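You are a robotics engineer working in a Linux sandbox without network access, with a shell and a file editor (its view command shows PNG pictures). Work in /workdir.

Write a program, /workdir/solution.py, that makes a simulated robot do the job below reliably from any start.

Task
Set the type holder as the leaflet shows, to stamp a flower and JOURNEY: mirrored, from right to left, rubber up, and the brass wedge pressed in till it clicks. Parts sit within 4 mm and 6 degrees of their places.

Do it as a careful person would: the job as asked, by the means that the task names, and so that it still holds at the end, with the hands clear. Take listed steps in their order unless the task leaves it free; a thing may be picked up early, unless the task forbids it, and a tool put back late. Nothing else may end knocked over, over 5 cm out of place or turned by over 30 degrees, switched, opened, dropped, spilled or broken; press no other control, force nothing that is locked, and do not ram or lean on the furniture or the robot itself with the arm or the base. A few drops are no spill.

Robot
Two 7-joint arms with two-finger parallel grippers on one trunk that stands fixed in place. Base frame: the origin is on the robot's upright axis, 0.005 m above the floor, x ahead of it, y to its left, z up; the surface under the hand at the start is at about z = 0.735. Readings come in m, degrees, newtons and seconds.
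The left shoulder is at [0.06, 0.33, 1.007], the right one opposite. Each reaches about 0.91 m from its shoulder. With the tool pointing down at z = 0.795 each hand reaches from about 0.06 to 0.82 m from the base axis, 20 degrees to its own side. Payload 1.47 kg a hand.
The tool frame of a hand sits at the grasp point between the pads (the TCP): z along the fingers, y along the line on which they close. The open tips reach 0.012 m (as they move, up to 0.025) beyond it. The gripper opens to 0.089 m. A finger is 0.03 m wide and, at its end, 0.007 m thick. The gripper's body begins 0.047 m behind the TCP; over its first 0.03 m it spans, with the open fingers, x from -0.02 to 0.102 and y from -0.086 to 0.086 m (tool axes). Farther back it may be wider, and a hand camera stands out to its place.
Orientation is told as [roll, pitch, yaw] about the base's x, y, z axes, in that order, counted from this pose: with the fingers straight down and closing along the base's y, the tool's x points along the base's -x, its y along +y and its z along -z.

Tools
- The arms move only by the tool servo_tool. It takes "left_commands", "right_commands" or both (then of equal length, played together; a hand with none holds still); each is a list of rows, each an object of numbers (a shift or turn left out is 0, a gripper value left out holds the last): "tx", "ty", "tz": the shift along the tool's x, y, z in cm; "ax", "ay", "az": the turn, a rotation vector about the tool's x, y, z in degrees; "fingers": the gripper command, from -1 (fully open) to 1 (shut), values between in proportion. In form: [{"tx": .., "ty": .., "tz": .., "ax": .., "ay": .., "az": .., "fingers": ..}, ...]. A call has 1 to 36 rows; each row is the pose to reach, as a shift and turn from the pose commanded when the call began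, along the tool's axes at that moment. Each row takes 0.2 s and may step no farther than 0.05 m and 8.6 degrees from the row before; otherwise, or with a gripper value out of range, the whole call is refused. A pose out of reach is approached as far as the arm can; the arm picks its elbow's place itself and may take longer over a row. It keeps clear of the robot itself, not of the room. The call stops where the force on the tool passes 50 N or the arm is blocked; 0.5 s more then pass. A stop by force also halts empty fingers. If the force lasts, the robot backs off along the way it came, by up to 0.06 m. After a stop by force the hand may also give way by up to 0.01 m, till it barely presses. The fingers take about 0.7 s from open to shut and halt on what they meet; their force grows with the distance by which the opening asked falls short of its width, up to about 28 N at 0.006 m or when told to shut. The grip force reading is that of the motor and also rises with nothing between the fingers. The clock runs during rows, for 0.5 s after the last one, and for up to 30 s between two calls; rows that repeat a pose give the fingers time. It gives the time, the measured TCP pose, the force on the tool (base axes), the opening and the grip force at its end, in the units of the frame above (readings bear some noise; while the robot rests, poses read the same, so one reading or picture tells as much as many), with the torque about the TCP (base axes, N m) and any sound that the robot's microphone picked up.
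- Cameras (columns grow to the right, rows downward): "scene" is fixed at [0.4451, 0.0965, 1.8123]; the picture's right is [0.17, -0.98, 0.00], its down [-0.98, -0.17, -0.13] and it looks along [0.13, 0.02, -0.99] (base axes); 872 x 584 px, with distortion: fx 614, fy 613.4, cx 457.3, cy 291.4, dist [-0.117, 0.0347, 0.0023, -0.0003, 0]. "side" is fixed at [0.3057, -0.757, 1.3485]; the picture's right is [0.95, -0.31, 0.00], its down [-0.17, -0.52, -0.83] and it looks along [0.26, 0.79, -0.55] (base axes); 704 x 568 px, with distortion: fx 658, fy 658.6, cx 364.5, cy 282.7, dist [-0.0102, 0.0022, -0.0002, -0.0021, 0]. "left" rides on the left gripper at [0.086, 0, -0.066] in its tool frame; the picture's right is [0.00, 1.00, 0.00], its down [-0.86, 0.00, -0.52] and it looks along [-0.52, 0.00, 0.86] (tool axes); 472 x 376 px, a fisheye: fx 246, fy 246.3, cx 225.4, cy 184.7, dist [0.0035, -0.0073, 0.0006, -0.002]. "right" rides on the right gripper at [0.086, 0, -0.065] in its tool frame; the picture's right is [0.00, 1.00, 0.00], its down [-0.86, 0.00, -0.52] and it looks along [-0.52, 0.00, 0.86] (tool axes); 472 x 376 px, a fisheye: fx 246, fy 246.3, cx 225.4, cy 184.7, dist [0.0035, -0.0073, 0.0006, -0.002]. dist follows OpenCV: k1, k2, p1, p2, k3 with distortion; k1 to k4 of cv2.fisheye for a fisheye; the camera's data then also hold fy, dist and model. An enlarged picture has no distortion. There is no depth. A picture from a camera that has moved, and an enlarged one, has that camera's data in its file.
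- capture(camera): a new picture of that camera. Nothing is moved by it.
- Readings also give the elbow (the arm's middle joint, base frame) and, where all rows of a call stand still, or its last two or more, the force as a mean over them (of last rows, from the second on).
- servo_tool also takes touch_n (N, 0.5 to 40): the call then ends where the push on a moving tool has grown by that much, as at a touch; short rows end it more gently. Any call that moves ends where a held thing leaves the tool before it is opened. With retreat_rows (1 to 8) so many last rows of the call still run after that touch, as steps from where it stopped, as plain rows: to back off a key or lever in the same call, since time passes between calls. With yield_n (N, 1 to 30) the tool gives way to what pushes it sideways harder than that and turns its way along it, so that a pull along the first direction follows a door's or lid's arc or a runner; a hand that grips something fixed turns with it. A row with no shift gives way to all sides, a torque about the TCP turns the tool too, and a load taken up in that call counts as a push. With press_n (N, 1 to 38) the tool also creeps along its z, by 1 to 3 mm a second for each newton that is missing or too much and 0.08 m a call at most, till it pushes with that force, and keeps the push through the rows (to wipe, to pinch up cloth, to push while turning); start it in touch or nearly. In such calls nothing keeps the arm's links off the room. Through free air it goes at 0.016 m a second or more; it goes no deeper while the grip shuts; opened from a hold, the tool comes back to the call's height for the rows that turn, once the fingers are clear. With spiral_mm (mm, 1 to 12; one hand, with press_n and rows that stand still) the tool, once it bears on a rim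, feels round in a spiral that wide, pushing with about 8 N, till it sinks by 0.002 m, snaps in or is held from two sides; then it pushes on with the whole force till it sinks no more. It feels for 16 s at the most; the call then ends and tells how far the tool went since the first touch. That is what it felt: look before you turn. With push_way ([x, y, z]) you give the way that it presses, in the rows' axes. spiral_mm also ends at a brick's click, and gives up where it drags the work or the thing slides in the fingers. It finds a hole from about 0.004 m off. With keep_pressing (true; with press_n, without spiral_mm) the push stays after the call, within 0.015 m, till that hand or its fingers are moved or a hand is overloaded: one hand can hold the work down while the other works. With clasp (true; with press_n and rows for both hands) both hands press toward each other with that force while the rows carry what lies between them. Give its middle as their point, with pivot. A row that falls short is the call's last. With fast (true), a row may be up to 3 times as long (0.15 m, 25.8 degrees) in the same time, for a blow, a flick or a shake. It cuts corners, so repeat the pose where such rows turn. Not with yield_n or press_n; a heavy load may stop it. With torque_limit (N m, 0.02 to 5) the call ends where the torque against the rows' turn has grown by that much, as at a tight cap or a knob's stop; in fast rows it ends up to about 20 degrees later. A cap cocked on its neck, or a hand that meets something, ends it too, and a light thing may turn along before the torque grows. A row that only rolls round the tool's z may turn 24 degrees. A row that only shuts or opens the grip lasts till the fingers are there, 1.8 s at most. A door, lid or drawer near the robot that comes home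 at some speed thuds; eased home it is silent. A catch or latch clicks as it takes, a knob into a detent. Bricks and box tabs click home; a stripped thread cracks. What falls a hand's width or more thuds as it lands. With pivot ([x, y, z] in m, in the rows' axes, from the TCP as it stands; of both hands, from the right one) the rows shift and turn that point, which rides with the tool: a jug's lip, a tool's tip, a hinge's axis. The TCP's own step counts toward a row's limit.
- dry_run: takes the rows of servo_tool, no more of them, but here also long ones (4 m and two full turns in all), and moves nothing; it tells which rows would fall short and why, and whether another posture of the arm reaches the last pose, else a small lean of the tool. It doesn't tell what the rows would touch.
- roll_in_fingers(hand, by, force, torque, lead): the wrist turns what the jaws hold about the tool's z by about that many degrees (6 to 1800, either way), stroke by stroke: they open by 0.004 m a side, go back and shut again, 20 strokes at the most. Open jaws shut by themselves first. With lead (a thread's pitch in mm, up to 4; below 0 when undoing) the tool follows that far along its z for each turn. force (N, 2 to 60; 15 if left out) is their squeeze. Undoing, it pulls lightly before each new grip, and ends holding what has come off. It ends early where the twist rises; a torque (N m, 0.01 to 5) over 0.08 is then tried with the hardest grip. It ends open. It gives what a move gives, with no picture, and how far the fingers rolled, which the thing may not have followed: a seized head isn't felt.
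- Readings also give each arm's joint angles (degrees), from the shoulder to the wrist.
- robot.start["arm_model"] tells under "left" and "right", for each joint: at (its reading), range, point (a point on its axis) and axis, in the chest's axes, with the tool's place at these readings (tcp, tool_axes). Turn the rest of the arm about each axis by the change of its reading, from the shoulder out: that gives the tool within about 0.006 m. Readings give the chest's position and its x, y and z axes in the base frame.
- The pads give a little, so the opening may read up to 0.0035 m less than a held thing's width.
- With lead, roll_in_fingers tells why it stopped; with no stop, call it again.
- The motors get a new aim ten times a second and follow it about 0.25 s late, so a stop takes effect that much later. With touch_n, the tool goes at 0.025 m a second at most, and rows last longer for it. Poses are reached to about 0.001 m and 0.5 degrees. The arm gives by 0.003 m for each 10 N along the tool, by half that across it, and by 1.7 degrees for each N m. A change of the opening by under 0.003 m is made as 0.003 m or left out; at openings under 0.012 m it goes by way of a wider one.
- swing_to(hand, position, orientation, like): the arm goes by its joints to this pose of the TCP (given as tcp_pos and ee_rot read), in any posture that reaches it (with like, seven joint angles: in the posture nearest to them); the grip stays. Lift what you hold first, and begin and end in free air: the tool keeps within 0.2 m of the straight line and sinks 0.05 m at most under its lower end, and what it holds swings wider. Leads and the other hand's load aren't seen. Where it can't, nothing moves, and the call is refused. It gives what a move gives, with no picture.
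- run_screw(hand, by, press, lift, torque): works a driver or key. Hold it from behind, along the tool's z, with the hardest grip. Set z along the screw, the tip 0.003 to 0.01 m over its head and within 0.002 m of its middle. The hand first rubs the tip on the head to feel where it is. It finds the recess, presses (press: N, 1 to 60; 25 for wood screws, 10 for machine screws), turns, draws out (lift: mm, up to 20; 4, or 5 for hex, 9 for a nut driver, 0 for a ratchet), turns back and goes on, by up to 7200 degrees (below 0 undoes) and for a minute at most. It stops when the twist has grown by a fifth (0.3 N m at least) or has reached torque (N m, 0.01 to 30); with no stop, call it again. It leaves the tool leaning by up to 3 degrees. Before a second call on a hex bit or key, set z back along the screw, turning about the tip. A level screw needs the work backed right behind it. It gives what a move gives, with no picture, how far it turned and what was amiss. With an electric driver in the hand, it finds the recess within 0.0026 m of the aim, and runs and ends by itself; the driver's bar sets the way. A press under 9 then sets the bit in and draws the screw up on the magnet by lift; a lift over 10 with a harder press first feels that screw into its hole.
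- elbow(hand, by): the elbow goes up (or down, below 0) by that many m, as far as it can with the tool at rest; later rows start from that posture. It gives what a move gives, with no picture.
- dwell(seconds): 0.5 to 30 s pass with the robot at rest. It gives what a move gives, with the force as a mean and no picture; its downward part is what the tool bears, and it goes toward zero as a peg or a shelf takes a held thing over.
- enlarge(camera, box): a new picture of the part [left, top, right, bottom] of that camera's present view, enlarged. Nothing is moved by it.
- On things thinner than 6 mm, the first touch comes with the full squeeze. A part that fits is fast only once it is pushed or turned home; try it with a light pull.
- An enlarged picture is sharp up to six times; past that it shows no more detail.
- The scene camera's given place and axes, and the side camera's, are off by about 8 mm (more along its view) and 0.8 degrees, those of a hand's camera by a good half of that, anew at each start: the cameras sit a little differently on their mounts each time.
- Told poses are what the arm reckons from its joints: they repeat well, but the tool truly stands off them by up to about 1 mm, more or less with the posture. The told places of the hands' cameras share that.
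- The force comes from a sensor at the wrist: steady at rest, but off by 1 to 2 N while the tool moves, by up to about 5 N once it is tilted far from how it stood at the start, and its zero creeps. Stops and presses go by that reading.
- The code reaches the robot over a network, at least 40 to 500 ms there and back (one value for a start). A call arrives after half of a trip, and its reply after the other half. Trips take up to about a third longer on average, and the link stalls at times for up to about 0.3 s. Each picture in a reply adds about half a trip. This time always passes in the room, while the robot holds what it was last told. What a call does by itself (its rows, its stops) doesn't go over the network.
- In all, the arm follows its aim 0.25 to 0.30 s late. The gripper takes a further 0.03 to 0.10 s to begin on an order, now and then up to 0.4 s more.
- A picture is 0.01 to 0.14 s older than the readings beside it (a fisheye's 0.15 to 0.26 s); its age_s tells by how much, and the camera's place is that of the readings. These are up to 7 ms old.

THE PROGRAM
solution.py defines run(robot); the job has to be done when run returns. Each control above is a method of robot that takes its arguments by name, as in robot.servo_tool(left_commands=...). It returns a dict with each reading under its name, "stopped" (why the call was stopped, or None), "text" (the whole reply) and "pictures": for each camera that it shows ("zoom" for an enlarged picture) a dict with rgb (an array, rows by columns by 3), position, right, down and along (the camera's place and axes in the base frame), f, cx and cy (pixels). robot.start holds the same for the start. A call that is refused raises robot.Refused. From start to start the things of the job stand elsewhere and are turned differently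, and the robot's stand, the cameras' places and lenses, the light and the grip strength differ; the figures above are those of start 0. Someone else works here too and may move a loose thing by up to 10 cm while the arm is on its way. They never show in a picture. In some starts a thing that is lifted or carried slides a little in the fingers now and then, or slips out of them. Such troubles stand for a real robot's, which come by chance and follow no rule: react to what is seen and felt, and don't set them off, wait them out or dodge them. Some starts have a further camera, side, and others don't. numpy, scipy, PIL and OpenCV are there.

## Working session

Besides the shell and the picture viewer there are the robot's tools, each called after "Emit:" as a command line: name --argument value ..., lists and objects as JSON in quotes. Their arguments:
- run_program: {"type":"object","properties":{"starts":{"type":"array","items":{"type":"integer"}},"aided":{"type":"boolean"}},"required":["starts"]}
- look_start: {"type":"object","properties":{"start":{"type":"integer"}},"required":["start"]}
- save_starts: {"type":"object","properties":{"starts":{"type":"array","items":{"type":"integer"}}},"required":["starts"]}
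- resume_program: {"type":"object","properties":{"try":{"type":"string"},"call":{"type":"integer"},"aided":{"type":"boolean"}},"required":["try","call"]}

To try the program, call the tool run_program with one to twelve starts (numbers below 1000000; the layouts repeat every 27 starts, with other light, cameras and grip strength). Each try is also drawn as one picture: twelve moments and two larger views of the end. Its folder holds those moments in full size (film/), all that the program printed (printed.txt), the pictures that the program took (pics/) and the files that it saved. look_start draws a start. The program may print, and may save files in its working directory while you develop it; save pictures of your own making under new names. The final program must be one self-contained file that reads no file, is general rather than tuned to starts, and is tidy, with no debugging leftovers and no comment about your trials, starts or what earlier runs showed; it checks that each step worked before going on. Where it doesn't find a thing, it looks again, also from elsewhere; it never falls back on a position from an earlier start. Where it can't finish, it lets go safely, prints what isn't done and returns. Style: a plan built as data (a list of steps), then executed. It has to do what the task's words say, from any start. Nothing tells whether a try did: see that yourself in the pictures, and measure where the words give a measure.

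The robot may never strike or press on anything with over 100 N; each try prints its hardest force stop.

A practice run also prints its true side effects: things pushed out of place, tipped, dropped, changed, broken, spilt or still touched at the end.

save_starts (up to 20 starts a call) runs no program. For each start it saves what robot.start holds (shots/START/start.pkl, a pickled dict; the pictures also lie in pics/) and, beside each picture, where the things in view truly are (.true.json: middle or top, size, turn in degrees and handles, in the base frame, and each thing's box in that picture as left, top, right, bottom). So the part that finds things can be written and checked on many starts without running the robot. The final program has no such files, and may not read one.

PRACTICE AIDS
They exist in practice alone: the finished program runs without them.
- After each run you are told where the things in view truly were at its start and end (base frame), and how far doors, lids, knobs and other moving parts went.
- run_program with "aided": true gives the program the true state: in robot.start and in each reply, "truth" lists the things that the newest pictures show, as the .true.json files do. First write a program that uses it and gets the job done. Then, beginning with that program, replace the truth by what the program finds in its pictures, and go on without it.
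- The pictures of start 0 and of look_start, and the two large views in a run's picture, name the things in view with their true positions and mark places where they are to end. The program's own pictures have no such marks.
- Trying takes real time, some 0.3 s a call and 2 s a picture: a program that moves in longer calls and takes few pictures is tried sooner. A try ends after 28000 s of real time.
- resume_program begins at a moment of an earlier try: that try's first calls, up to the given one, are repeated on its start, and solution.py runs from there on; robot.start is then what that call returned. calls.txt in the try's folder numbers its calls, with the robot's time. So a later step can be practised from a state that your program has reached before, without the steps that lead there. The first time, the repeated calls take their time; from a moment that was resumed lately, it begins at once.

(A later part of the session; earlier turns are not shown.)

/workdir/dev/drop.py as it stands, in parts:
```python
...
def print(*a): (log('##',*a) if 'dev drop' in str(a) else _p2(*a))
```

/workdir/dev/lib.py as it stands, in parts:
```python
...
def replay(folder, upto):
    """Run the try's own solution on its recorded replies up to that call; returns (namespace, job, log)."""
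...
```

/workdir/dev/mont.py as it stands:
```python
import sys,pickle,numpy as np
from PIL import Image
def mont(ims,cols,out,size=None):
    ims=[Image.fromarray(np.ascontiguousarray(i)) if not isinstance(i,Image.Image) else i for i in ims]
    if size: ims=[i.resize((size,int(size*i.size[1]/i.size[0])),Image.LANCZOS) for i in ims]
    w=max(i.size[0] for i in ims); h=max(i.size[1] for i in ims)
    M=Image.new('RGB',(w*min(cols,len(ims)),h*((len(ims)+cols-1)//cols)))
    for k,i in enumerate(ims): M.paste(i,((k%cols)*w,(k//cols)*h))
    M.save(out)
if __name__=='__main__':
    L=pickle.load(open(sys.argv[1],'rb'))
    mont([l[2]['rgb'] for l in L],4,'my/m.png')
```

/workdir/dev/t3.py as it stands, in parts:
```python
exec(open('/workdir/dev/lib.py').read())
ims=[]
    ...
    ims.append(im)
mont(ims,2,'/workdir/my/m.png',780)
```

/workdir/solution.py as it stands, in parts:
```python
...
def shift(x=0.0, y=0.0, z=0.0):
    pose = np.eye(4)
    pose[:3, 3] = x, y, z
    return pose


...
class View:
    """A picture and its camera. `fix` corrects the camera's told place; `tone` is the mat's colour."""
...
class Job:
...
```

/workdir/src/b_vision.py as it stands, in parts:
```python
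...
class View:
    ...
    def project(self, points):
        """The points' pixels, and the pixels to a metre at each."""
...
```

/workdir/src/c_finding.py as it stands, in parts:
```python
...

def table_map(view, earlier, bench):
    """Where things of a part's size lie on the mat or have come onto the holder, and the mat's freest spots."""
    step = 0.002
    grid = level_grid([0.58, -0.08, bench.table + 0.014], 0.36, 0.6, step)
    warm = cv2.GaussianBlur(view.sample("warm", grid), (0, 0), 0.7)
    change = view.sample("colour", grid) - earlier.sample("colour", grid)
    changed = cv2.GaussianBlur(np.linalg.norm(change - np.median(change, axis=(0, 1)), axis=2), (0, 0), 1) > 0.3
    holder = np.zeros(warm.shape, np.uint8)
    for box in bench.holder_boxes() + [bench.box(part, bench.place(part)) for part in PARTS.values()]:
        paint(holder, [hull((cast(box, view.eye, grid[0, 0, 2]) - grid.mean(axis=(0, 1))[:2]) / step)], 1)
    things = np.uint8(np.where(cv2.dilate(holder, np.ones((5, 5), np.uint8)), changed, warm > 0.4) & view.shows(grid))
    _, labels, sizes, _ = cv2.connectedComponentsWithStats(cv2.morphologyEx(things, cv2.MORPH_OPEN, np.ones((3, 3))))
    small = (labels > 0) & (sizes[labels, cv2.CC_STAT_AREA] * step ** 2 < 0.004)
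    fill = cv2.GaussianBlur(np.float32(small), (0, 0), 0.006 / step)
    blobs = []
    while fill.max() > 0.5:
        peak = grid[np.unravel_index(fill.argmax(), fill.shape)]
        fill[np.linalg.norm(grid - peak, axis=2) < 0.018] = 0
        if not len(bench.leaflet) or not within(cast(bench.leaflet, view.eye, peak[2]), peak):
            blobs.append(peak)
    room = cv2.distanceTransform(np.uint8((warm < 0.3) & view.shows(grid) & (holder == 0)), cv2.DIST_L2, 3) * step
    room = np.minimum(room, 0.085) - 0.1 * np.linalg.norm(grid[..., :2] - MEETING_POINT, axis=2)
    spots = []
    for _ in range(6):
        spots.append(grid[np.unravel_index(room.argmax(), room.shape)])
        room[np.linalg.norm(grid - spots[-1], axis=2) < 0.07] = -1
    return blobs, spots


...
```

```bash
cd /workdir && cat dev/lib.py dev/drop.py dev/log.py dev/seed.py dev/rec.py dev/build.py dev/ed.py; grep -v "^\[[0-9]*\]   " runs/015_start8/log.txt | cut -c1-200 | head -150
```

```text
import sys,glob,pickle,json,time
sys.path.insert(0,'/workdir/dev')
from mont import mont
exec(compile(''.join(open(f).read() for f in sorted(glob.glob('/workdir/src/*.py'))),'all_src','exec'))
np.set_printoptions(precision=4,suppress=True,linewidth=160)
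def truth(n):
    T=json.load(open(glob.glob(f'/workdir/shots/{n%27}/pics/*scene*.true.json')[0]))['things']
    for f in glob.glob(f'/workdir/shots/{n%27}/pics/*.true.json'):
        T+=[t for t in json.load(open(f))['things'] if t['name'] not in [u['name'] for u in T]]
    def key(n): return 'flower' if 'flower' in n else 'wedge' if 'wedge' in n else n[7].upper() if n.startswith('letter') else 'holder' if 'holder' in n else n
    return {key(t['name']):t for t in T}
def draw(view,shape,groups,k=1,im=None,colour=(0,255,255)):
    im=cv2.resize(view.picture['rgb'],None,fx=k,fy=k) if im is None else im
    for e in groups:
        if len(e.points):
            for u in view.project(carry(shape,e.points+e.outward*e.radius))[0]: cv2.circle(im,tuple(int(a) for a in (u+0.5)*k),1,colour,-1)
    return im
def load(f):
    L=pickle.load(open(f,'rb'))
    for _,_,r in L:
        for p in (r.get('pictures',{}) if isinstance(r,dict) else {}).values():
            if 'png' in p: p['rgb']=cv2.imdecode(p.pop('png'),1)
    return L
def recorded(pattern):
    out={}
    for f in sorted(glob.glob(f'/workdir/runs/{pattern}/calls.pkl')):
        out[int(f.split('start')[-1].split('/')[0])]=load(f)
    return dict(sorted(out.items()))
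def calib_data():
    D={}
    for n,L in {**recorded('009_*'),**recorded('010_*')}.items():
        d=dict(scene=None,zooms=[],right=[],left=[],start=L[0][2])
        for name,k,r in L:
            if name=='capture': d['scene']=r['pictures']['scene']
            if name=='enlarge': (d['zooms'] if k['camera']=='scene' else d[k['camera']]).append(r['pictures']['zoom'])
        D[n]=d
    return dict(sorted(D.items()))
def log(*a): print(*a)
class StopReplay(BaseException): pass
def replay(folder, upto):
    """Run the try's own solution on its recorded replies up to that call; returns (namespace, job, log)."""
    folder=glob.glob(f'/workdir/runs/{folder}')[0]
    L=load(folder+'/calls.pkl')
    text=open(folder+'/solution.py').read().split('np.set_printoptions(precision=2')[0]
    ns={'log':lambda *a:None,'print':lambda *a:None,'__name__':'builtins'}
    exec(compile(text,'old','exec'),ns)
    class R:
        class Refused(Exception): pass
        start=L[0][2]; i=0
        def __getattr__(s,name):
            def f(**k):
                s.i+=1
                if s.i>upto: raise StopReplay
                assert L[s.i][0]==name,(s.i,L[s.i][0],name)
                if 'refused' in L[s.i][2]: raise s.Refused(L[s.i][2]['refused'])
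                return L[s.i][2]
            return f
    jobs=[]; init=ns['Job'].__init__
    def keep(s,r): init(s,r); jobs.append(s)
    ns['Job'].__init__=keep
    try: ns['run'](R())
    except StopReplay: pass
    return ns,jobs[0],L
def state_of(job):
    b=job.bench
    return dict(bench={k:getattr(b,k) for k in ('table','scale','holder','leaflet','free_spots','poses')},scene_fix=job.scene_fix,
                arms={a.hand:dict(fix=a.camera.fix,tone=a.camera.tone,calibrated=a.calibrated) for a in job.arms})
def view_at(L,i,st):
    name,k,r=L[i]
    if k['camera']=='scene':
        j=max(j for j in range(i+1) if L[j][0]=='capture' and L[j][1]['camera']=='scene')
        tone=mat_tone(L[j][2]['pictures']['scene'],level_grid([0.55,0,st['bench']['table']],0.2,0.35,0.004))
        return View(list(r['pictures'].values())[0],st['scene_fix'],tone)
    a=st['arms'][k['camera']]
    return View(list(r['pictures'].values())[0],a['fix'],a['tone'])
def tool_at(L,i,hand):
    r=[l[2] for l in L[:i+1] if hand+'_tcp_pos' in l[2]][-1]
    p=shift(*r[hand+'_tcp_pos']); p[:3,:3]=Rotation.from_euler('xyz',r[hand+'_ee_rot'],degrees=True).as_matrix(); return p@DOWN
# dev: let each part fall near its place the first time that it is brought there
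_rng=np.random.default_rng(SEED); _dropped=Counter(); _seat=Job.seat
def _dropping(self,move):
    if _dropped[move.part.name]<1:
        _dropped[move.part.name]+=1; b=self.bench; arm=move.arm
        rng=np.random.default_rng([SEED,int(b.table*1e5),len(_dropped)])
        k=rng.choice([0.15,0.5,1.0,1.0])
        off=b.holder[:3,:3]@np.array([rng.normal(0,15*k),rng.normal(0,17*k),0])*MM
        goal=b.turned(move.part,move.goal,turn('z',rng.normal(0,15*k)))
        self.travel(arm,shift(*off)@shift(z=CARRY_HEIGHT-FLOOR_HEIGHT*b.mm)@goal@move.grasp)
        arm.grip(0.045); self.held=None
        raise Trouble('dev drop')
    return _seat(self,move)
Job.seat=_dropping
_ov=Job.overview
def _overview(self):
    v=_ov(self); T=_CALLS[-1][2].get('truth'); T=T['things'] if isinstance(T,dict) else T
    for p in self.bench.missing() if self.before is not None and len(self.bench.missing())<4 else []:
        for t in T:
            if t['name'].startswith((p.name+' ','letter '+p.name.lower(),'brass '+p.name)): log('truth',p.name,t['centre'],(carry(inverse(self.bench.holder),t['centre'])/MM).round(),t['yaw'],t['tilt'])
    return v
Job.overview=_overview
_p2=print
def print(*a): (log('##',*a) if 'dev drop' in str(a) else _p2(*a))
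np.set_printoptions(precision=2,suppress=True,linewidth=200)
_LOG=open('log.txt','w')
def log(*a):
    out=[]
    for v in a:
        if isinstance(v,np.ndarray) and v.shape==(3,) and 0.7<v[2]<0.9 and 0.2<v[0]<1 and abs(v[1])<0.7: v=np.array2string(v,precision=4)
        out.append(f'{v:.3f}' if isinstance(v,float) else str(v))
    _LOG.write(f'[{len(_CALLS)-1}] '+' '.join(out)+'\n'); _LOG.flush()
_print=print
def print(*a): _print(*a); log('##',*a)
SEED=1
import pickle as _pickle, time as _time, traceback as _tb
_CALLS=[]
class _Rec:
    def __init__(s,robot): s._r=robot; s.start=robot.start; s.Refused=robot.Refused; s.log=_CALLS; s.log.append(('start',{},robot.start))
    def __getattr__(s,name):
        def f(**k):
            try: r=getattr(s._r,name)(**k)
            except s._r.Refused as e:
                s.log.append((name,k,{'refused':str(e)})); raise
            s.log.append((name,k,r)); return r
        return f
_run=run
def run(robot):
    r=_Rec(robot); t=_time.time()
    try: _run(r)
    except Exception: print(_tb.format_exc())
    finally:
        cpu=round(_time.process_time())
        for _,_,reply in r.log:
            for p in reply.get('pictures',{}).values(): p['png']=cv2.imencode('.png',p.pop('rgb'))[1]
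        _pickle.dump(r.log,open('calls.pkl','wb')); print('real',round(_time.time()-t),'cpu',cpu)
"""build.py [devfile]: concatenate src/ into solution.py; with a dev file, append the recorder and that file."""
import sys,glob
text=''.join(open(f).read() for f in sorted(glob.glob('/workdir/src/*.py'))).rstrip('\n')+'\n'
if len(sys.argv)>1:
    text+='\n\n'+''.join(open(f).read()+'\n' for f in sys.argv[1:] if f!='rec')+open('/workdir/dev/rec.py').read()
open('/workdir/solution.py','w').write(text)
def sub(f,a,b):
    f='/workdir/src/'+f; t=open(f).read(); assert t.count(a)==1,(f,a,t.count(a)); open(f,'w').write(t.replace(a,b))
def between(f,a,b,new):
    f='/workdir/src/'+f; t=open(f).read(); assert t.count(a)==1,(a,t.count(a)); i=t.index(a); j=t.index(b,i+1) if b else len(t); open(f,'w').write(t[:i]+new+t[j:])
[27] calib right 8 0.885 [ 0.5924 -0.1147  0.748 ] -96.245 1.013 [ 3.51 -2.59 -5.52]
[52] calib left 8 0.901 [ 0.5926 -0.115   0.7482] -96.075 1.016 [-0.74  2.32 -8.01]
[55] scene 0.954 [ 2.12 -2.18  3.98]
[70] survey N 1.970 [ 0.5847 -0.4084  0.7621] 34 1
[70] survey J 1.970 [ 0.7132 -0.1605  0.7621] 114 1
[70] survey U 1.970 [ 0.6879 -0.3649  0.7621] -10 1
[70] survey E 1.950 [ 0.4787 -0.294   0.7621] -85 1
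[70] survey Y 1.930 [0.6461 0.0514 0.7621] 123 1
[70] survey R 1.910 [ 0.6951 -0.0713  0.7621] 96 1
[70] survey O 1.890 [ 0.4769 -0.1361  0.7621] 96 1
[70] survey flower 1.870 [ 0.4911 -0.0597  0.7621] 63 1
[70] survey wedge 1.900 [0.8056 0.0983 0.7558] -128 0
[70] move flower right seating 1.600 0.038 [ 0.5843 -0.1883  0.7598]
[73] relocate flower 1.000 [ 0.03 -0.45  0.36] 0.448
[77] grip flower right 24.400 24.311 [-0.19  0.25  0.48] [0.3 0.1 0.5] [  8.4  25.4  24.7 118.  -16.   40.  -19.3]
[80] ## set the flower block: dev drop
[84] truth flower [0.587, -0.181, 0.777] [67.  2. 29.] -7.000 90
[105] box flower 0.415 -78 [-191.05 -349.4    24.68] [0.2658 0.1132 0.7727] [-0.07  1.   -0.02]
[105] examine flower 4 0.123 [0.2652 0.1224 0.7601] [-0.99  0.11  0.  ]
[116] seated flower [11.26  0.64 -0.3 ] 0.162 share 2
[116] seated flower [ 3.27  0.47 -0.7 ] 2.203 share 12
[116] seated flower [ 0.01 -1.74  0.13] 0.495 share 11
[116] box flower 0.864 261 [68.01  1.53 28.38] [ 0.5865 -0.1824  0.7764] [-0.84 -0.55  0.  ]
[116] examine flower 3 0.098 [ 0.5925 -0.1848  0.7604] [-0.99  0.11  0.  ]
[116] move flower right rescuing 0.200 0.042 [0.42   0.0141 0.7649]
[121] grip flower right 28.300 28.160 [-0.89  0.05  1.8 ] [-0.2  0.2  0.4] [-25.3  36.8  46.3 108.1 -34.5  50.2  45.3]
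[125] put [-0.61  0.36 -0.09] [ -7.9  31.   52.4 122.2 -36.2  44.   67.7]
[130] truth flower [0.41, 0.001, 0.76] [ -95. -194.   12.] -100.000 90
[139] survey flower 1.320 [ 0.4109 -0.0005  0.7621] 0 -1
[151] examine flower 4 0.982 [0.4099 0.0008 0.7599] [0. 1. 0.]
[151] move flower right tipping 0.900 0.038 [0.374  0.0916 0.7502]
[154] relocate flower 0.990 [0.28 0.57 0.52] 0.276
[158] grip flower right 24.400 24.311 [-0.33  0.04 -0.22] [0.3 0.6 0.5] [-93.4 -38.6 138.1 106.1  13.5  59.7 -49.7]
[162] put [0.06 0.12 0.64] [-108.3  -26.6  145.8  136.6  118.3   60.5 -150.5]
[167] truth flower [0.374, 0.093, 0.762] [-183. -240.   14.] -90.000 0
[175] survey flower 1.870 [0.3754 0.0936 0.7621] 0 1
[175] move flower right seating 1.700 0.038 [ 0.5843 -0.1883  0.7598]
[178] relocate flower 1.000 [-1.55 -0.06  0.26] 0.070
[182] grip flower right 24.400 24.311 [ 0.25  1.29 -0.32] [-0.2 -0.2  0.4] [ 21.4  31.1  34.7 112.7 -25.2  43.9 -18.6]
[186] in hand 0.990 [ 1.74 -1.35 -1.49  0.03 -0.47 -0.31]
[186] holder [-0.    0.7   0.05] 44 44
[195] seated flower [ 0.1   1.06 -0.57] 0.688 share 100
[198] move J right seating 2.000 0.038 [ 0.5864 -0.1688  0.7598]
[201] relocate J 1.000 [ 1.26 -0.28  0.21] 0.395
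[205] grip J right 24.400 24.311 [-0.85 -0.13 -0.07] [0.2 0.4 0.8] [  0.8  55.4  21.7  66.1 -20.1  61.9  89.8]
[209] ## set the J block: dev drop
[213] truth J [0.751, -0.113, 0.755] [-19. 158.   7.] 106.000 90
[222] survey J 1.690 [ 0.7497 -0.114   0.7554] 79 0
[234] examine J 4 0.979 [ 0.7507 -0.1132  0.7551] [0.19 0.98 0.  ]
[234] move J right shifting 5.000 0.042 [ 0.42   -0.0141  0.7554]
[238] relocate J 0.970 [ 0.11 -0.5   0.24] 0.013
[242] grip J right 28.300 28.160 [0.13 0.55 0.14] [0.3 0.3 0.6] [  0.2  57.9  30.2  70.5 -43.7  49.1  53. ]
[246] put [ 0.22  0.45 -0.08] [  3.4  22.8  40.7 131.1 -54.3  30.3  88. ]
[251] truth J [0.42, 0.0, 0.755] [ -95. -184.    7.] 96.000 90
[260] survey J 1.420 [ 0.4209 -0.0057  0.7621] 90 -1
[272] examine J 4 0.865 [0.42   0.0002 0.755 ] [0. 1. 0.]
[272] move J right tipping 6.200 0.038 [0.386  0.0916 0.7493]
[275] relocate J 0.980 [0.25 0.45 0.37] 0.087
[279] grip J right 24.400 24.311 [-0.56  0.02  0.02] [ 0.3 -0.2  0.9] [-95.4 -39.6 139.2 104.9  13.2  59.2 -50.3]
[283] put [-0.42 -0.02 -0.03] [-112.   -27.4  148.3  134.7  117.1   60.3 -150.6]
[288] truth J [0.385, 0.092, 0.762] [-183. -229.   14.] 90.000 0
[296] survey J 1.790 [0.387  0.0925 0.7621] 90 1
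[296] move J right seating 2.200 0.038 [ 0.5864 -0.1688  0.7598]
[299] relocate J 1.000 [-1.24 -0.2   0.28] 0.098
[303] grip J right 24.400 24.311 [-0.21  0.19  0.8 ] [0.5 0.1 0.7] [ 20.   29.9  33.6 114.4 -23.6  42.6 -22.2]
[308] in hand 0.980 [ 0.62 -0.73  0.11  0.04 -1.04  0.09]
[308] holder [-0.    0.12  0.1 ] 33 44
[317] seated J [-0.17  0.44  0.15] 0.628 share 98
[320] move O right seating 1.800 0.038 [ 0.5885 -0.1501  0.7598]
[323] relocate O 1.000 [-0.06 -0.6   0.36] 0.691
[327] grip O right 24.400 24.311 [-1.19  1.64  0.38] [0.2 0.  0.7] [  9.7  16.2  15.4 130.1  -7.7  34.6 -65.7]
[330] ## set the O block: dev drop
[334] truth O [0.753, -0.162, 0.759] [ 30. 165.  11.] 2.000 90
[343] survey O 1.630 [ 0.7513 -0.1615  0.7595] -11 0
[355] examine O 4 0.980 [ 0.7527 -0.1614  0.7594] [ 0.98 -0.22  0.  ]
[355] move O right shifting 1.800 0.038 [0.4059 0.     0.7595]
[359] relocate O 0.980 [-0.12 -0.32  0.35] 0.046
[363] grip O right 24.400 24.311 [ 0.46 -0.04  0.27] [-0.1  0.1  0.6] [ -5.5  55.4  31.4  75.  -44.4  47.9  52.5]
[367] put [ 0.12 -0.14  0.  ] [  3.3  22.1  41.  131.2 -53.   30.6  87.2]
[372] truth O [0.421, 0.0, 0.759] [ -95. -183.   11.] 1.000 90
[381] survey O 1.350 [ 0.4187 -0.0005  0.7602] 0 0
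[393] examine O 4 0.981 [ 0.4206 -0.      0.7591] [ 1.   -0.01  0.  ]
[393] move O left tipping 0.800 0.038 [ 0.38   -0.0856  0.75  ]
[398] relocate O 0.970 [0.7192 0.2216 0.8426] 0.330
[402] grip O left 24.400 24.311 [ 0.2854 -0.2451  0.813 ] [-0.7 -0.6  1.3] [  7.6  37.5  33.2 102.9  -8.4  61.2  43. ]
[406] put [-0.26 -0.13  0.69] [ -8.4  51.6  32.3 131.2 -73.5 -35.3  -5.9]
[411] truth O [0.38, -0.085, 0.762] [  -6. -214.   14.] -90.000 0
[420] survey O 1.790 [ 0.3805 -0.0835  0.7621] 89 1
[420] move O right seating 1.600 0.038 [ 0.5885 -0.1501  0.7598]
[423] relocate O 1.000 [-0.63 -1.29  0.39] 0.622
[427] grip O right 24.400 24.311 [-0.15 -0.55  0.72] [0.2 0.5 0.4] [ 16.2   7.8  21.2 142.2  -4.9  30.7 -48. ]
[431] in hand 1.000 [-0.92  0.63 -1.53  0.01 -0.27 -0.  ]
[431] holder [-0.    0.83  0.17] 47 50
[440] seated O [-0.38  1.01 -0.13] 0.195 share 100
[443] move U right seating 2.000 0.038 [ 0.5908 -0.1286  0.7598]
[446] relocate U 1.000 [ 2.28 -1.6   0.38] 0.126
[450] grip U right 24.400 24.311 [0.41 0.22 0.  ] [0.3 0.1 0.2] [-13.2  42.7  12.8  86.7 -11.1  52.2  12.7]
[453] ## set the U block: dev drop
[457] truth U [0.586, -0.145, 0.802] [31. -3. 54.] -91.000 0
[478] box U 0.486 -11 [-191.97 -348.29   21.3 ] [0.267  0.114  0.7693] [-0.05  1.   -0.03]
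[478] examine U 4 0.137 [0.2652 0.1205 0.7579] [-0.99  0.1   0.  ]
[491] box U 0.386 -98 [-203.2  -346.69   44.35] [0.2698 0.125  0.7924] [-0.02 -1.    0.  ]
[491] examine U 4 0.066 [0.274  0.1185 0.7581] [ 0.99 -0.11  0.  ]
[504] box U 0.430 -60 [-178.73 -346.08   12.65] [0.2678 0.1006 0.7607] [0.03 0.02 1.  ]
[504] examine U 4 0.145 [0.2574 0.0995 0.7622] [-0.  0. -1.]
[511] box U 0.553 23 [-191.35 -363.05   41.8 ] [0.2523 0.115  0.7898] [-0.05  1.    0.  ]
[511] examine U 2 0.159 [0.2642 0.1142 0.758 ] [0.1  0.99 0.  ]
[511] move U right rescuing 0.200 0.034 [0.4341 0.     0.7607]
[518] grip U right 0.000 19.945 [0.33 0.43 1.92] [ 0.2  0.7 -0.3] [ 21.7  23.6  45.3 122.7 -20.2  43.2  -4.2]
[518] ## set the U block: the fingers shut without the U between them
[522] truth U [0.586, -0.145, 0.802] [31. -3. 54.] -91.000 0
[543] box U 0.539 31 [-188.41 -348.22   20.48] [0.2667 0.1105 0.7685] [-0.06  1.    0.04]
[543] examine U 4 0.133 [0.2649 0.1192 0.7579] [-0.99  0.11  0.  ]
[543] move U right rescuing 0.200 0.034 [0.4341 0.     0.7607]
[550] grip U right 0.000 19.945 [-0.32  1.93  1.41] [ 0.4  0.3 -0.3] [ 22.9  26.1  41.6 122.6 -21.8  40.6  -4.2]
[550] ## set the U block: the fingers shut without the U between them
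[554] truth U [0.586, -0.145, 0.802] [31. -3. 54.] -91.000 0
[575] box U 0.460 -34 [-188.17 -347.14   21.38] [0.2678 0.1101 0.7694] [-0.07 -0.99  0.09]
[575] examine U 4 0.125 [0.2667 0.1204 0.7621] [-0.  0. -1.]
[588] box U 0.397 -88 [-224.59 -348.09    8.38] [0.2708 0.1465 0.7564] [-1.    0.06  0.03]
[588] examine U 4 0.104 [0.2691 0.1466 0.7578] [-0.99  0.12  0.  ]
[601] box U 0.423 -66 [-179.04 -345.74   11.16] [0.2681 0.1009 0.7592] [ 0.03 -0.05 -1.  ]
[601] examine U 4 0.211 [0.2639 0.1003 0.7581] [-0.99  0.11  0.  ]
[608] box U 0.567 29 [-191.18 -362.84   40.72] [0.2525 0.1148 0.7888] [-0.05  1.    0.01]
[608] examine U 2 0.167 [0.2642 0.1141 0.758 ] [0.1  0.99 0.  ]
[608] move U right rescuing 0.200 0.034 [0.4341 0.     0.7607]
[615] grip U right 0.000 19.945 [-0.05 -0.23  1.66] [0.4 0.7 0.1] [ 21.7  23.5  45.2 122.9 -20.1  43.   -4.5]
[615] ## set the U block: the fingers shut without the U between them
[619] truth U [0.586, -0.145, 0.802] [31. -3. 54.] -91.000 0
[640] box U 0.523 21 [-188.26 -347.97   19.46] [0.2669 0.1103 0.7675] [-0.07  0.99  0.11]
[640] examine U 4 0.123 [0.2649 0.117  0.758 ] [-0.99  0.11  0.  ]
[640] move U right rescuing 0.200 0.034 [0.434  0.0001 0.7608]
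[647] grip U right 0.000 19.945 [-0.16 -0.11  1.  ] [0.2 0.7 0. ] [ 23.7  25.6  40.6 122.6 -19.3  40.5  -7.2]
[647] ## set the U block: the fingers shut without the U between them
[651] truth U [0.586, -0.145, 0.802] [31. -3. 54.] -91.000 0
[672] box U 0.455 -38 [-188.   -346.95   20.11] [0.2679 0.11   0.7681] [0.05 0.99 0.1 ]
[672] examine U 4 0.164 [0.2645 0.1135 0.7579] [-0.99  0.11  0.  ]
[685] box U 0.391 -94 [-205.03 -346.79   44.13] [0.2699 0.1269 0.7922] [-0.02  1.   -0.  ]
[685] examine U 4 0.054 [0.2744 0.1216 0.7621] [ 0.  0. -1.]
[698] box U 0.395 -90 [-179.6  -348.1     8.53] [0.2659 0.1017 0.7566] [-1.   -0.04 -0.05]
[698] examine U 4 0.174 [0.2533 0.1006 0.758 ] [0.09 1.   0.  ]
[705] box U 0.544 19 [-191.3  -362.91   41.93] [0.2524 0.115  0.79  ] [-0.03  1.   -0.  ]
[705] examine U 2 0.149 [0.2644 0.1141 0.7579] [0.11 0.99 0.  ]
[705] move U right rescuing 0.200 0.034 [0.4341 0.     0.7606]
[712] grip U right 0.000 19.945 [-0.47  0.43  0.8 ] [ 0.2  0.6 -0.1] [ 22.   22.7  45.1 123.5 -21.3  42.5  -3.7]
[712] ## set the U block: the fingers shut without the U between them
[716] truth U [0.586, -0.145, 0.802] [31. -3. 54.] -91.000 0
[737] box U 0.479 -18 [-190.23 -348.87   21.58] [0.2663 0.1124 0.7696] [ 0.07  1.   -0.07]
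[737] examine U 4 0.137 [0.265  0.1194 0.7579] [-0.99  0.11  0.  ]
[750] box U 0.388 -96 [-203.21 -346.69   43.96] [0.2698 0.125  0.792 ] [0.02 1.   0.  ]
```

```bash
cd /workdir && cat runs/015_start8/printed.txt | head -40; cat runs/015_start10/printed.txt | head -40; ls runs/015_start10 runs/015_start10/film; ls -la runs/015_start*/calls.pkl
```

```text
set the U block: the fingers shut without the U between them
set the U block: the fingers shut without the U between them
set the U block: the fingers shut without the U between them
set the U block: the fingers shut without the U between them
set the U block: the fingers shut without the U between them
set the U block: the fingers shut without the U between them
set the U block: the fingers shut without the U between them
Not done: set the U block; set the R block; set the N block; set the E block; set the Y block; look over the line; set the wedge on its pin; press the wedge in till it clicks; take the hands away and look over the stamp
real 950 cpu 139
set the U block: a finger met something beside the U
set the U block: a finger met something beside the U
set the U block: a finger met something beside the U
set the U block: a finger met something beside the U
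set the E block: a finger met something beside the E
set the E block: a finger met something beside the E
set the E block: no hand can get at the E
set the E block: a finger met something beside the E
set the E block: no hand can get at the E
set the E block: a finger met something beside the E
set the E block: a finger met something beside the E
Not done: set the E block; set the Y block; look over the line; set the wedge on its pin; press the wedge in till it clicks; take the hands away and look over the stamp
real 1158 cpu 183
runs/015_start10:
calls.pkl
calls.txt
film
film.png
log.txt
pics
printed.txt
solution.py

runs/015_start10/film:
00_0s.png
01_68s.png
02_171s.png
03_323s.png
04_478s.png
05_608s.png
06_823s.png
07_1021s.png
08_1147s.png
09_1262s.png
10_1459s.png
11_1599s.png
-rw-r--r-- 1 agent agent 146963407 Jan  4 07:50 runs/015_start10/calls.pkl
-rw-r--r-- 1 agent agent 141484769 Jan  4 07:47 runs/015_start8/calls.pkl
```

```bash
cd /workdir && cat > dev/q1.py <<'E'
exec(open('/workdir/dev/lib.py').read())
ns,job,L=replay('015_start8',457)
print([ (i,L[i][0],L[i][1].get('camera')) for i in range(452,470)])
ims=[L[457][2]['pictures']['scene']['rgb'], job.before.picture['rgb']]
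b=job.bench
v=ns['View'](L[457][2]['pictures']['scene'],job.scene_fix,job.before.tone)
sp,free=ns['table_map'](v,job.before,b)
im=ims[0].copy()
for s in sp:
    print(s); cv2.circle(im,tuple(int(a) for a in v.project(s)[0]),8,(0,255,255),1)
cv2.imwrite('/workdir/my/m.png',cv2.resize(im,None,fx=1.6,fy=1.6)[...,::-1])
E
python3 dev/q1.py
```

```text
Traceback (most recent call last):
  File "/workdir/dev/q1.py", line 2, in <module>
    ns,job,L=replay('015_start8',457)
             ~~~~~~^^^^^^^^^^^^^^^^^^
  File "<string>", line 61, in replay
  File "old", line 1545, in run
  File "old", line 1522, in <lambda>
  File "old", line 1478, in set_part
  File "old", line 1455, in seat
  File "old", line 1421, in aim
  File "old", line 1015, in look
  File "old", line 883, in call
  File "<string>", line 54, in f
AssertionError: (80, 'servo_tool', 'dwell')
```

View /workdir/my/m.png

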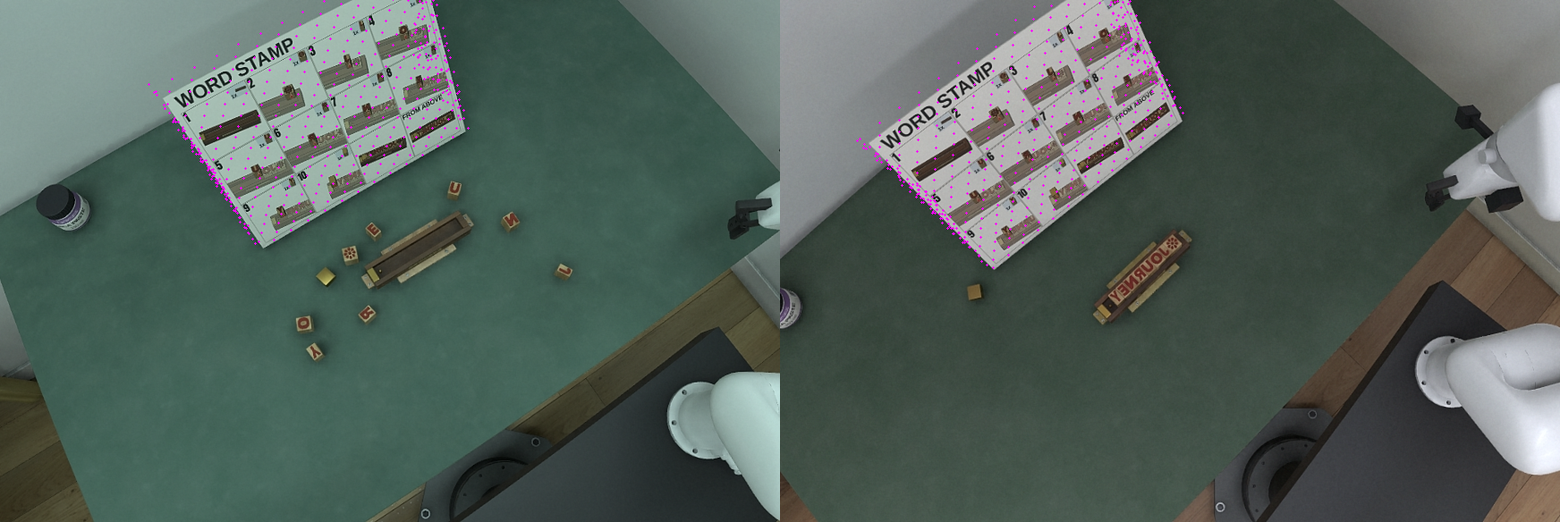

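```bash
cd /workdir && python3 - <<'E'
t=open('dev/lib.py').read()
t=t.replace("""    text=open(folder+'/solution.py').read().split('np.set_printoptions(precision=2')[0]
    ns={'log':lambda *a:None,'print':lambda *a:None,'__name__':'builtins'}
""","""    whole=open(folder+'/solution.py').read()
    text=whole.split('np.set_printoptions(precision=2')[0]
    if 'SEED=' in whole: text+=whole[whole.index('SEED='):whole.index('_ov=Job.overview')]
    ns={'log':lambda *a:None,'print':lambda *a:None,'__name__':'builtins'}
""")
t=t.replace("""('table','scale','holder','leaflet','free_spots','poses')},""","""('table','scale','holder','leaflet','free_spots','poses','seated')},""").replace("calibrated=a.calibrated)","calibrated=a.calibrated,bias=a.bias)")
t=t.replace("""    return View(list(r['pictures'].values())[0],a['fix'],a['tone'])""","""    v=View(list(r['pictures'].values())[0],a['fix'],a['tone']); v.told=shift(*a['bias'])@v.told
    return v""")
open('dev/lib.py','w').write(t)
E
time python3 dev/q1.py
```

```text
[(452, 'servo_tool', None), (453, 'servo_tool', None), (454, 'servo_tool', None), (455, 'servo_tool', None), (456, 'swing_to', None), (457, 'capture', 'scene'), (458, 'enlarge', 'scene'), (459, 'enlarge', 'scene'), (460, 'enlarge', 'scene'), (461, 'enlarge', 'scene'), (462, 'enlarge', 'scene'), (463, 'enlarge', 'scene'), (464, 'enlarge', 'scene'), (465, 'enlarge', 'scene'), (466, 'servo_tool', None), (467, 'servo_tool', None), (468, 'dwell', None), (469, 'enlarge', 'left')]
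[0.266 0.12  0.762]
[ 0.586 -0.41   0.762]
[0.804 0.098 0.762]
[ 0.48  -0.296  0.762]
[0.276 0.136 0.762]
[ 0.696 -0.072  0.762]
[0.272 0.102 0.762]
[0.648 0.052 0.762]
[0.248 0.122 0.762]
[ 0.59  -0.168  0.762]
[ 0.574 -0.396  0.762]
[0.284 0.118 0.762]
[ 0.604 -0.154  0.762]
[0.282 0.154 0.762]
[0.258 0.138 0.762]
real	0m43.555s
user	0m42.796s
sys	0m0.965s
```

View /workdir/my/m.png

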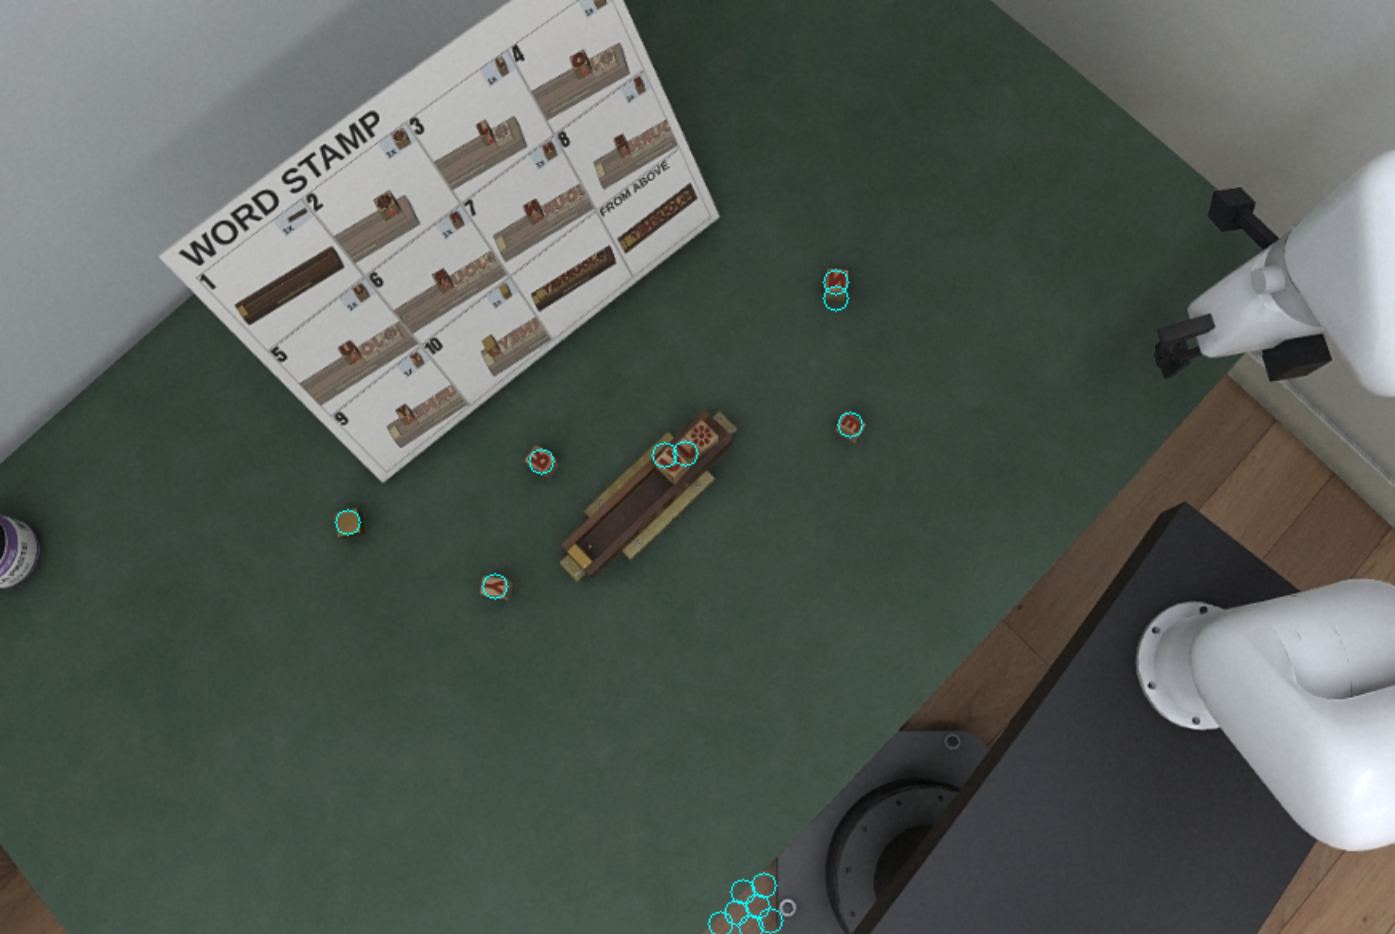

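```bash
cd /workdir && grep -v "^\[[0-9]*\]   " runs/015_start10/log.txt | grep -v "relocate\|holder \[\| put \|survey\|calib\|in hand" | cut -c1-130 | head -150
```

```text
[55] scene 0.944 [-1.93 -2.22  3.44]
[65] move flower right seating 1.600 0.039 [ 0.5723 -0.1715  0.7521]
[72] grip flower right 24.800 24.573 [-0.38 -0.22 -0.88] [-0.2  0.2  0.3] [ 15.1  54.1  24.9  71.1 -23.3  59.7 -27.7]
[75] ## set the flower block: dev drop
[79] truth flower [0.518, -0.204, 0.754] [109. -53.  14.] -72.000 90
[95] examine flower 3 0.974 [ 0.5178 -0.2036  0.7531] [0.04 1.   0.  ]
[95] move flower right tipping 4.600 0.032 [ 0.42   -0.0025  0.7424]
[102] grip flower right 24.400 24.573 [ 0.08 -0.36 -0.47] [0.  0.5 0.2] [-24.3  39.8  54.6 114.  -55.3  66.8 -27.2]
[111] truth flower [0.42, -0.003, 0.756] [ -90. -156.   16.] -90.000 0
[119] move flower right seating 1.600 0.039 [ 0.5723 -0.1715  0.7521]
[126] grip flower right 24.400 24.573 [ 0.6   0.08 -0.83] [0.  0.3 0.6] [  2.9  26.6  39.6 122.9 -26.6  39.   61.1]
[139] seated flower [-0.25  0.81 -1.03] 0.446 share 100
[142] move J right seating 2.200 0.039 [ 0.5728 -0.1517  0.7521]
[150] grip J right 24.400 24.573 [ 0.5  -0.48  0.53] [0.  0.2 0.2] [  17.6   -2.2   -8.6  156.1   -0.8   26.2 -107.1]
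[153] ## set the J block: dev drop
[157] truth J [0.574, -0.147, 0.771] [50.  1. 31.] -87.000 53
[173] seated J [ 9.34 -0.48 -0.79] 0.173 share 16
[173] seated J [-5.28  0.05  0.03] 0.695 share 25
[173] seated J [2.8  0.55 0.75] 0.050 share 14
[173] box J 0.887 241 [50.3   0.69 29.84] [ 0.5736 -0.1469  0.7701] [-0.02  0.82  0.58]
[173] examine J 3 0.029 [ 0.5746 -0.1431  0.7476] [-1.   -0.07  0.  ]
[173] move J right rescuing 4.800 0.029 [ 0.4084 -0.0002  0.7504]
[178] grip J right 14.900 14.774 [-0.06 -0.53 -0.59] [-0.2 -0.2  2.7] [-23.8  38.   50.  107.6 -37.6  52.6  42.7]
[187] truth J [0.43, 0.0, 0.754] [ -93. -146.   14.] -91.000 90
[207] examine J 4 0.983 [0.4304 0.0003 0.7529] [ 1.   -0.03  0.  ]
[207] move J left tipping 0.800 0.029 [ 0.39   -0.0815  0.7424]
[214] grip J left 14.900 14.774 [-0.27  0.11  0.2 ] [-0.3  0.1  0.1] [ 43.6  34.8  -9.1 100.1  17.9  63.8  23.6]
[223] truth J [0.39, -0.083, 0.756] [  -9. -184.   16.] 180.000 0
[230] move J right seating 1.500 0.039 [ 0.5728 -0.1517  0.7521]
[237] grip J right 24.800 24.573 [-0.43  0.01 -0.26] [ 0.1 -0.1  0.4] [ -6.7  13.9  41.3 139.2 -18.   31.4  50. ]
[250] seated J [-0.06  0.57 -0.27] 0.658 share 100
[253] move O left seating 1.800 0.039 [ 0.5733 -0.1326  0.7521]
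[260] grip O left 24.400 24.573 [-1.08  1.35  0.73] [-0.3 -0.1  0.1] [ -2.1  29.8  24.2 112.4 -18.5  41.3  10.3]
[263] ## set the O block: dev drop
[267] truth O [0.571, -0.113, 0.77] [16. -3. 30.] -1.000 90
[286] box O 0.864 328 [15.77 -2.42 29.03] [ 0.5713 -0.1123  0.7693] [ 0.69 -0.72  0.01]
[286] examine O 4 0.072 [ 0.571  -0.1139  0.7521] [-0.  1.  0.]
[286] move O right rescuing 0.800 0.042 [ 0.42   -0.0142  0.7571]
[292] grip O right 28.300 28.463 [-0.44 -0.24 -2.49] [-0.7 -0.6  2.7] [-20.1  40.7  49.8 105.7 -38.7  52.   49.6]
[301] truth O [0.407, 0.0, 0.753] [ -92. -169.   13.] -112.000 90
[322] examine O 4 0.958 [0.4074 0.0003 0.7519] [-0.01  1.    0.  ]
[322] move O right tipping 0.900 0.039 [0.432  0.0975 0.7423]
[331] grip O right 24.800 24.573 [-0.09 -0.15  0.03] [0.2 0.  0.5] [ 21.4  35.8  32.9 105.6 -34.   64.9 -16.8]
[340] truth O [0.432, 0.095, 0.756] [-188. -147.   16.] -90.000 0
[348] move O right seating 1.400 0.039 [ 0.5733 -0.1326  0.7521]
[355] grip O right 24.800 24.573 [ 0.05 -0.32 -0.71] [-0.1 -0.2  2. ] [ 20.6  37.7  32.6 103.  -26.3  47.2 -23.7]
[368] seated O [-0.37  0.05 -0.67] 0.057 share 100
[371] move U right seating 1.300 0.039 [ 0.5738 -0.1108  0.7521]
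[378] grip U right 24.400 24.573 [ 0.17 -0.92  1.21] [-0.1 -0.4  0.8] [ -3.5  37.6  17.9  98.2 -15.1  46.7 -17.9]
[381] ## set the U block: dev drop
[385] truth U [0.574, -0.091, 0.769] [-6. -0. 29.] 172.000 90
[403] box U 0.899 362 [-3.54 -0.05 27.67] [ 0.5742 -0.0931  0.7679] [ 0.8 -0.6  0. ]
[403] examine U 4 0.074 [ 0.5826 -0.09    0.7545] [-0. -0. -1.]
[403] move U left rescuing 3.900 0.035 [0.42   0.0142 0.7557]
[409] ## set the U block: a finger met something beside the U
[413] truth U [0.574, -0.091, 0.769] [-6. -0. 29.] 172.000 90
[431] box U 0.898 360 [-3.56 -0.1  27.59] [ 0.5741 -0.0931  0.7678] [ 0.8 -0.6  0. ]
[431] examine U 4 0.086 [ 0.5793 -0.0967  0.7545] [-0.  0. -1.]
[431] move U left rescuing 3.900 0.035 [0.42   0.0142 0.7557]
[437] ## set the U block: a finger met something beside the U
[441] truth U [0.575, -0.091, 0.769] [-6.  1. 29.] 172.000 90
[459] box U 0.915 398 [-3.64 -0.2  27.48] [ 0.574  -0.093   0.7677] [-0.81  0.58 -0.  ]
[459] examine U 4 0.092 [ 0.5721 -0.0941  0.7506] [0.05 1.   0.  ]
[459] move U left rescuing 3.900 0.035 [0.42   0.0142 0.7556]
[465] ## set the U block: a finger met something beside the U
[469] truth U [0.575, -0.092, 0.769] [-5.  1. 29.] 172.000 90
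[487] box U 0.877 342 [-5.22  0.47 27.64] [ 0.5747 -0.0914  0.7679] [-0.8  -0.61  0.  ]
[487] examine U 4 0.066 [ 0.5809 -0.0877  0.7545] [ 0. -0. -1.]
[487] move U left rescuing 3.100 0.035 [ 0.42   -0.0142  0.7557]
[493] ## set the U block: a finger met something beside the U
[497] truth U [0.575, -0.092, 0.769] [-5.  1. 29.] 172.000 90
[515] box U 0.940 379 [-5.12  0.49 27.41] [ 0.5748 -0.0915  0.7677] [0.82 0.58 0.  ]
[515] examine U 4 0.044 [ 0.5812 -0.0805  0.7546] [ 0.  0. -1.]
[515] move U left rescuing 3.100 0.035 [ 0.42   -0.0142  0.7556]
[522] grip U left 28.300 28.463 [-0.76 -0.22 -1.97] [-0.5  0.2  0.7] [ 19.   54.2  32.   71.3 -29.   62.4  45.4]
[531] truth U [0.428, 0.001, 0.752] [ -94. -148.   12.] -56.000 90
[551] examine U 4 0.972 [0.4278 0.001  0.7508] [-0.01  1.    0.  ]
[551] move U right tipping 2.300 0.039 [0.39   0.0915 0.742 ]
[560] grip U right 24.400 24.573 [ 0.32 -1.04 -0.32] [ 0.2 -0.2  0.5] [ 21.6  37.9  32.2 101.9 -35.   66.4 -18.9]
[569] truth U [0.389, 0.091, 0.756] [-183. -190.   16.] -90.000 0
[576] move U right seating 1.300 0.039 [ 0.5738 -0.1108  0.7521]
[583] grip U right 24.400 24.573 [ 0.32  0.2  -0.11] [-0.2 -0.3 -0.2] [ 21.4  33.1  33.4 110.9 -25.3  43.5 -20.6]
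[596] seated U [-0.89  0.6  -0.38] 1.256 share 100
[599] move R left seating 1.200 0.039 [ 0.5743 -0.0912  0.7521]
[606] grip R left 24.400 24.573 [ 0.1   0.05 -0.28] [-0.2  0.   0.6] [  1.4  32.8  33.4 110.9 -25.5  43.7  58.8]
[609] ## set the R block: dev drop
[613] truth R [0.51, -0.085, 0.754] [-10. -64.  14.] -92.000 90
[632] examine R 4 0.920 [ 0.5095 -0.0852  0.7531] [ 1.   -0.06  0.  ]
[632] move R right tipping 0.500 0.033 [ 0.42   -0.0025  0.7424]
[640] grip R right 18.700 18.706 [-1.16 -0.42  0.28] [-0.2 -0.7  0.1] [-16.   52.9  52.5  92.9 -30.5  71.5  47.1]
[649] truth R [0.419, -0.002, 0.756] [ -91. -157.   16.] 0.000 0
[656] move R left seating 1.200 0.039 [ 0.5743 -0.0912  0.7521]
[663] grip R left 24.400 24.573 [-0.84  0.09  0.33] [-0.2  0.1  0.4] [  2.6  26.1  41.2 124.1 -27.4  39.   62.4]
[676] seated R [-0.13  0.54 -0.13] 0.500 share 100
[679] move N right seating 1.600 0.039 [ 0.5748 -0.0709  0.7521]
[686] grip N right 24.400 24.573 [-0.2  -0.52  0.16] [-0.5 -0.6  0.4] [  0.7  17.9   8.2 128.6  -4.6  33.8 -76.5]
[689] ## set the N block: dev drop
[693] truth N [0.573, -0.045, 0.77] [-52.  -2.  30.] 179.000 90
[710] box N 0.932 346 [-51.4   -1.88  28.35] [ 0.5735 -0.0452  0.7686] [-0.79  0.62 -0.  ]
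[710] examine N 4 0.113 [ 0.5695 -0.0404  0.7547] [ 0. -0. -1.]
[710] move N right rescuing 0.600 0.042 [ 0.42   -0.0142  0.7564]
[716] grip N right 28.300 28.463 [-0.23 -0.1   1.14] [-0.3 -0.8 -0.1] [-10.8  47.5  50.   96.4 -42.4  57.   55.6]
[725] truth N [0.412, 0.0, 0.753] [ -93. -164.   13.] 60.000 90
[743] examine N 4 0.940 [0.4123 0.0003 0.7516] [0.01 1.   0.  ]
[743] move N right tipping 0.900 0.039 [0.43   0.1015 0.7421]
[750] grip N right 24.400 24.573 [ 0.18  0.04 -0.14] [-0.4 -0.3  0. ] [-96.3 -38.7 141.3 105.9  12.   58.5 -48.6]
[759] truth N [0.431, 0.101, 0.756] [-194. -148.   16.] 90.000 0
[765] move N right seating 1.200 0.039 [ 0.5748 -0.0709  0.7521]
[772] grip N right 24.400 24.573 [ 0.47 -0.55 -0.42] [-0.4 -0.5 -0.1] [ 21.5  38.2  32.4 102.2 -26.5  47.3 -23.3]
[785] seated N [-0.4   0.16 -0.31] 1.109 share 100
[788] move E right seating 1.800 0.039 [ 0.5752 -0.0519  0.7521]
[795] grip E right 24.400 24.573 [-0.46  0.47 -0.02] [-0.6 -0.6 -0.2] [  5.3  50.5  28.1  79.1 -25.7  56.4 117.3]
[799] ## set the E block: dev drop
[803] truth E [0.577, -0.029, 0.769] [-68.   1.  29.] -26.000 79
[821] box E 0.851 320 [-67.41   1.27  27.79] [ 0.5771 -0.0293  0.768 ] [-0.85  0.5   0.19]
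[821] examine E 4 0.100 [ 0.5757 -0.0253  0.7484] [ 0.99 -0.13  0.  ]
[821] move E right rescuing 8.400 0.035 [ 0.42   -0.014   0.7533]
[826] ## set the E block: a finger met something beside the E
[830] truth E [0.577, -0.029, 0.769] [-68.   1.  29.] -26.000 79
[848] box E 0.871 338 [-67.36   1.1   27.8 ] [ 0.5769 -0.0293  0.7681] [-0.83  0.53  0.19]
[848] examine E 4 0.114 [ 0.5767 -0.0268  0.7484] [ 0.97 -0.23  0.  ]
[848] move E right rescuing 8.400 0.035 [ 0.42   -0.014   0.7535]
[853] ## set the E block: a finger met something beside the E
[857] truth E [0.577, -0.029, 0.769] [-68.   1.  29.] -26.000 79
[875] box E 0.855 324 [-65.68   0.85  27.85] [ 0.5766 -0.031   0.7681] [-0.85 -0.48 -0.21]
[875] examine E 4 0.123 [ 0.5817 -0.029   0.7483] [-0.28 -0.96  0.  ]
[875] ## set the E block: no hand can get at the E
[891] box E 0.896 334 [-67.21   1.52  26.91] [ 0.5773 -0.0295  0.7672] [-0.84  0.53  0.14]
[891] examine E 4 0.132 [ 0.5762 -0.0245  0.7484] [ 1.   -0.04  0.  ]
[891] move E right rescuing 7.900 0.035 [ 0.42   -0.0141  0.7535]
[896] ## set the E block: a finger met something beside the E
[900] truth E [0.577, -0.029, 0.769] [-68.   1.  29.] -26.000 79
[918] box E 0.891 338 [-65.55   1.08  27.85] [ 0.5768 -0.0311  0.7681] [ 0.81  0.56 -0.19]
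[918] examine E 4 0.118 [ 0.5834 -0.026   0.7485] [-0.99  0.13  0.  ]
[918] ## set the E block: no hand can get at the E
[934] box E 0.912 356 [-67.14   1.3   28.16] [ 0.5771 -0.0295  0.7684] [-0.82  0.56  0.15]
[934] examine E 4 0.148 [ 0.5829 -0.0221  0.7529] [-0.99  0.1   0.  ]
[934] move E right rescuing 6.900 0.035 [ 0.42   -0.0141  0.7537]
[939] ## set the E block: a finger met something beside the E
[943] truth E [0.577, -0.029, 0.769] [-68.   1.  29.] -26.000 79
[961] box E 0.849 309 [-67.42   1.33  27.62] [ 0.5771 -0.0292  0.7679] [-0.85  0.5   0.19]
[961] examine E 4 0.117 [ 0.5752 -0.025   0.7484] [ 1.   -0.08  0.  ]
[961] move E right rescuing 8.400 0.035 [ 0.42   -0.014   0.7532]
[966] ## set the E block: a finger met something beside the E
[969] ## Not done: set the E block; set the Y block; look over the line; set the wedge on its pin; press the wedge in till it clic
[969] ## real 1158 cpu 183
```

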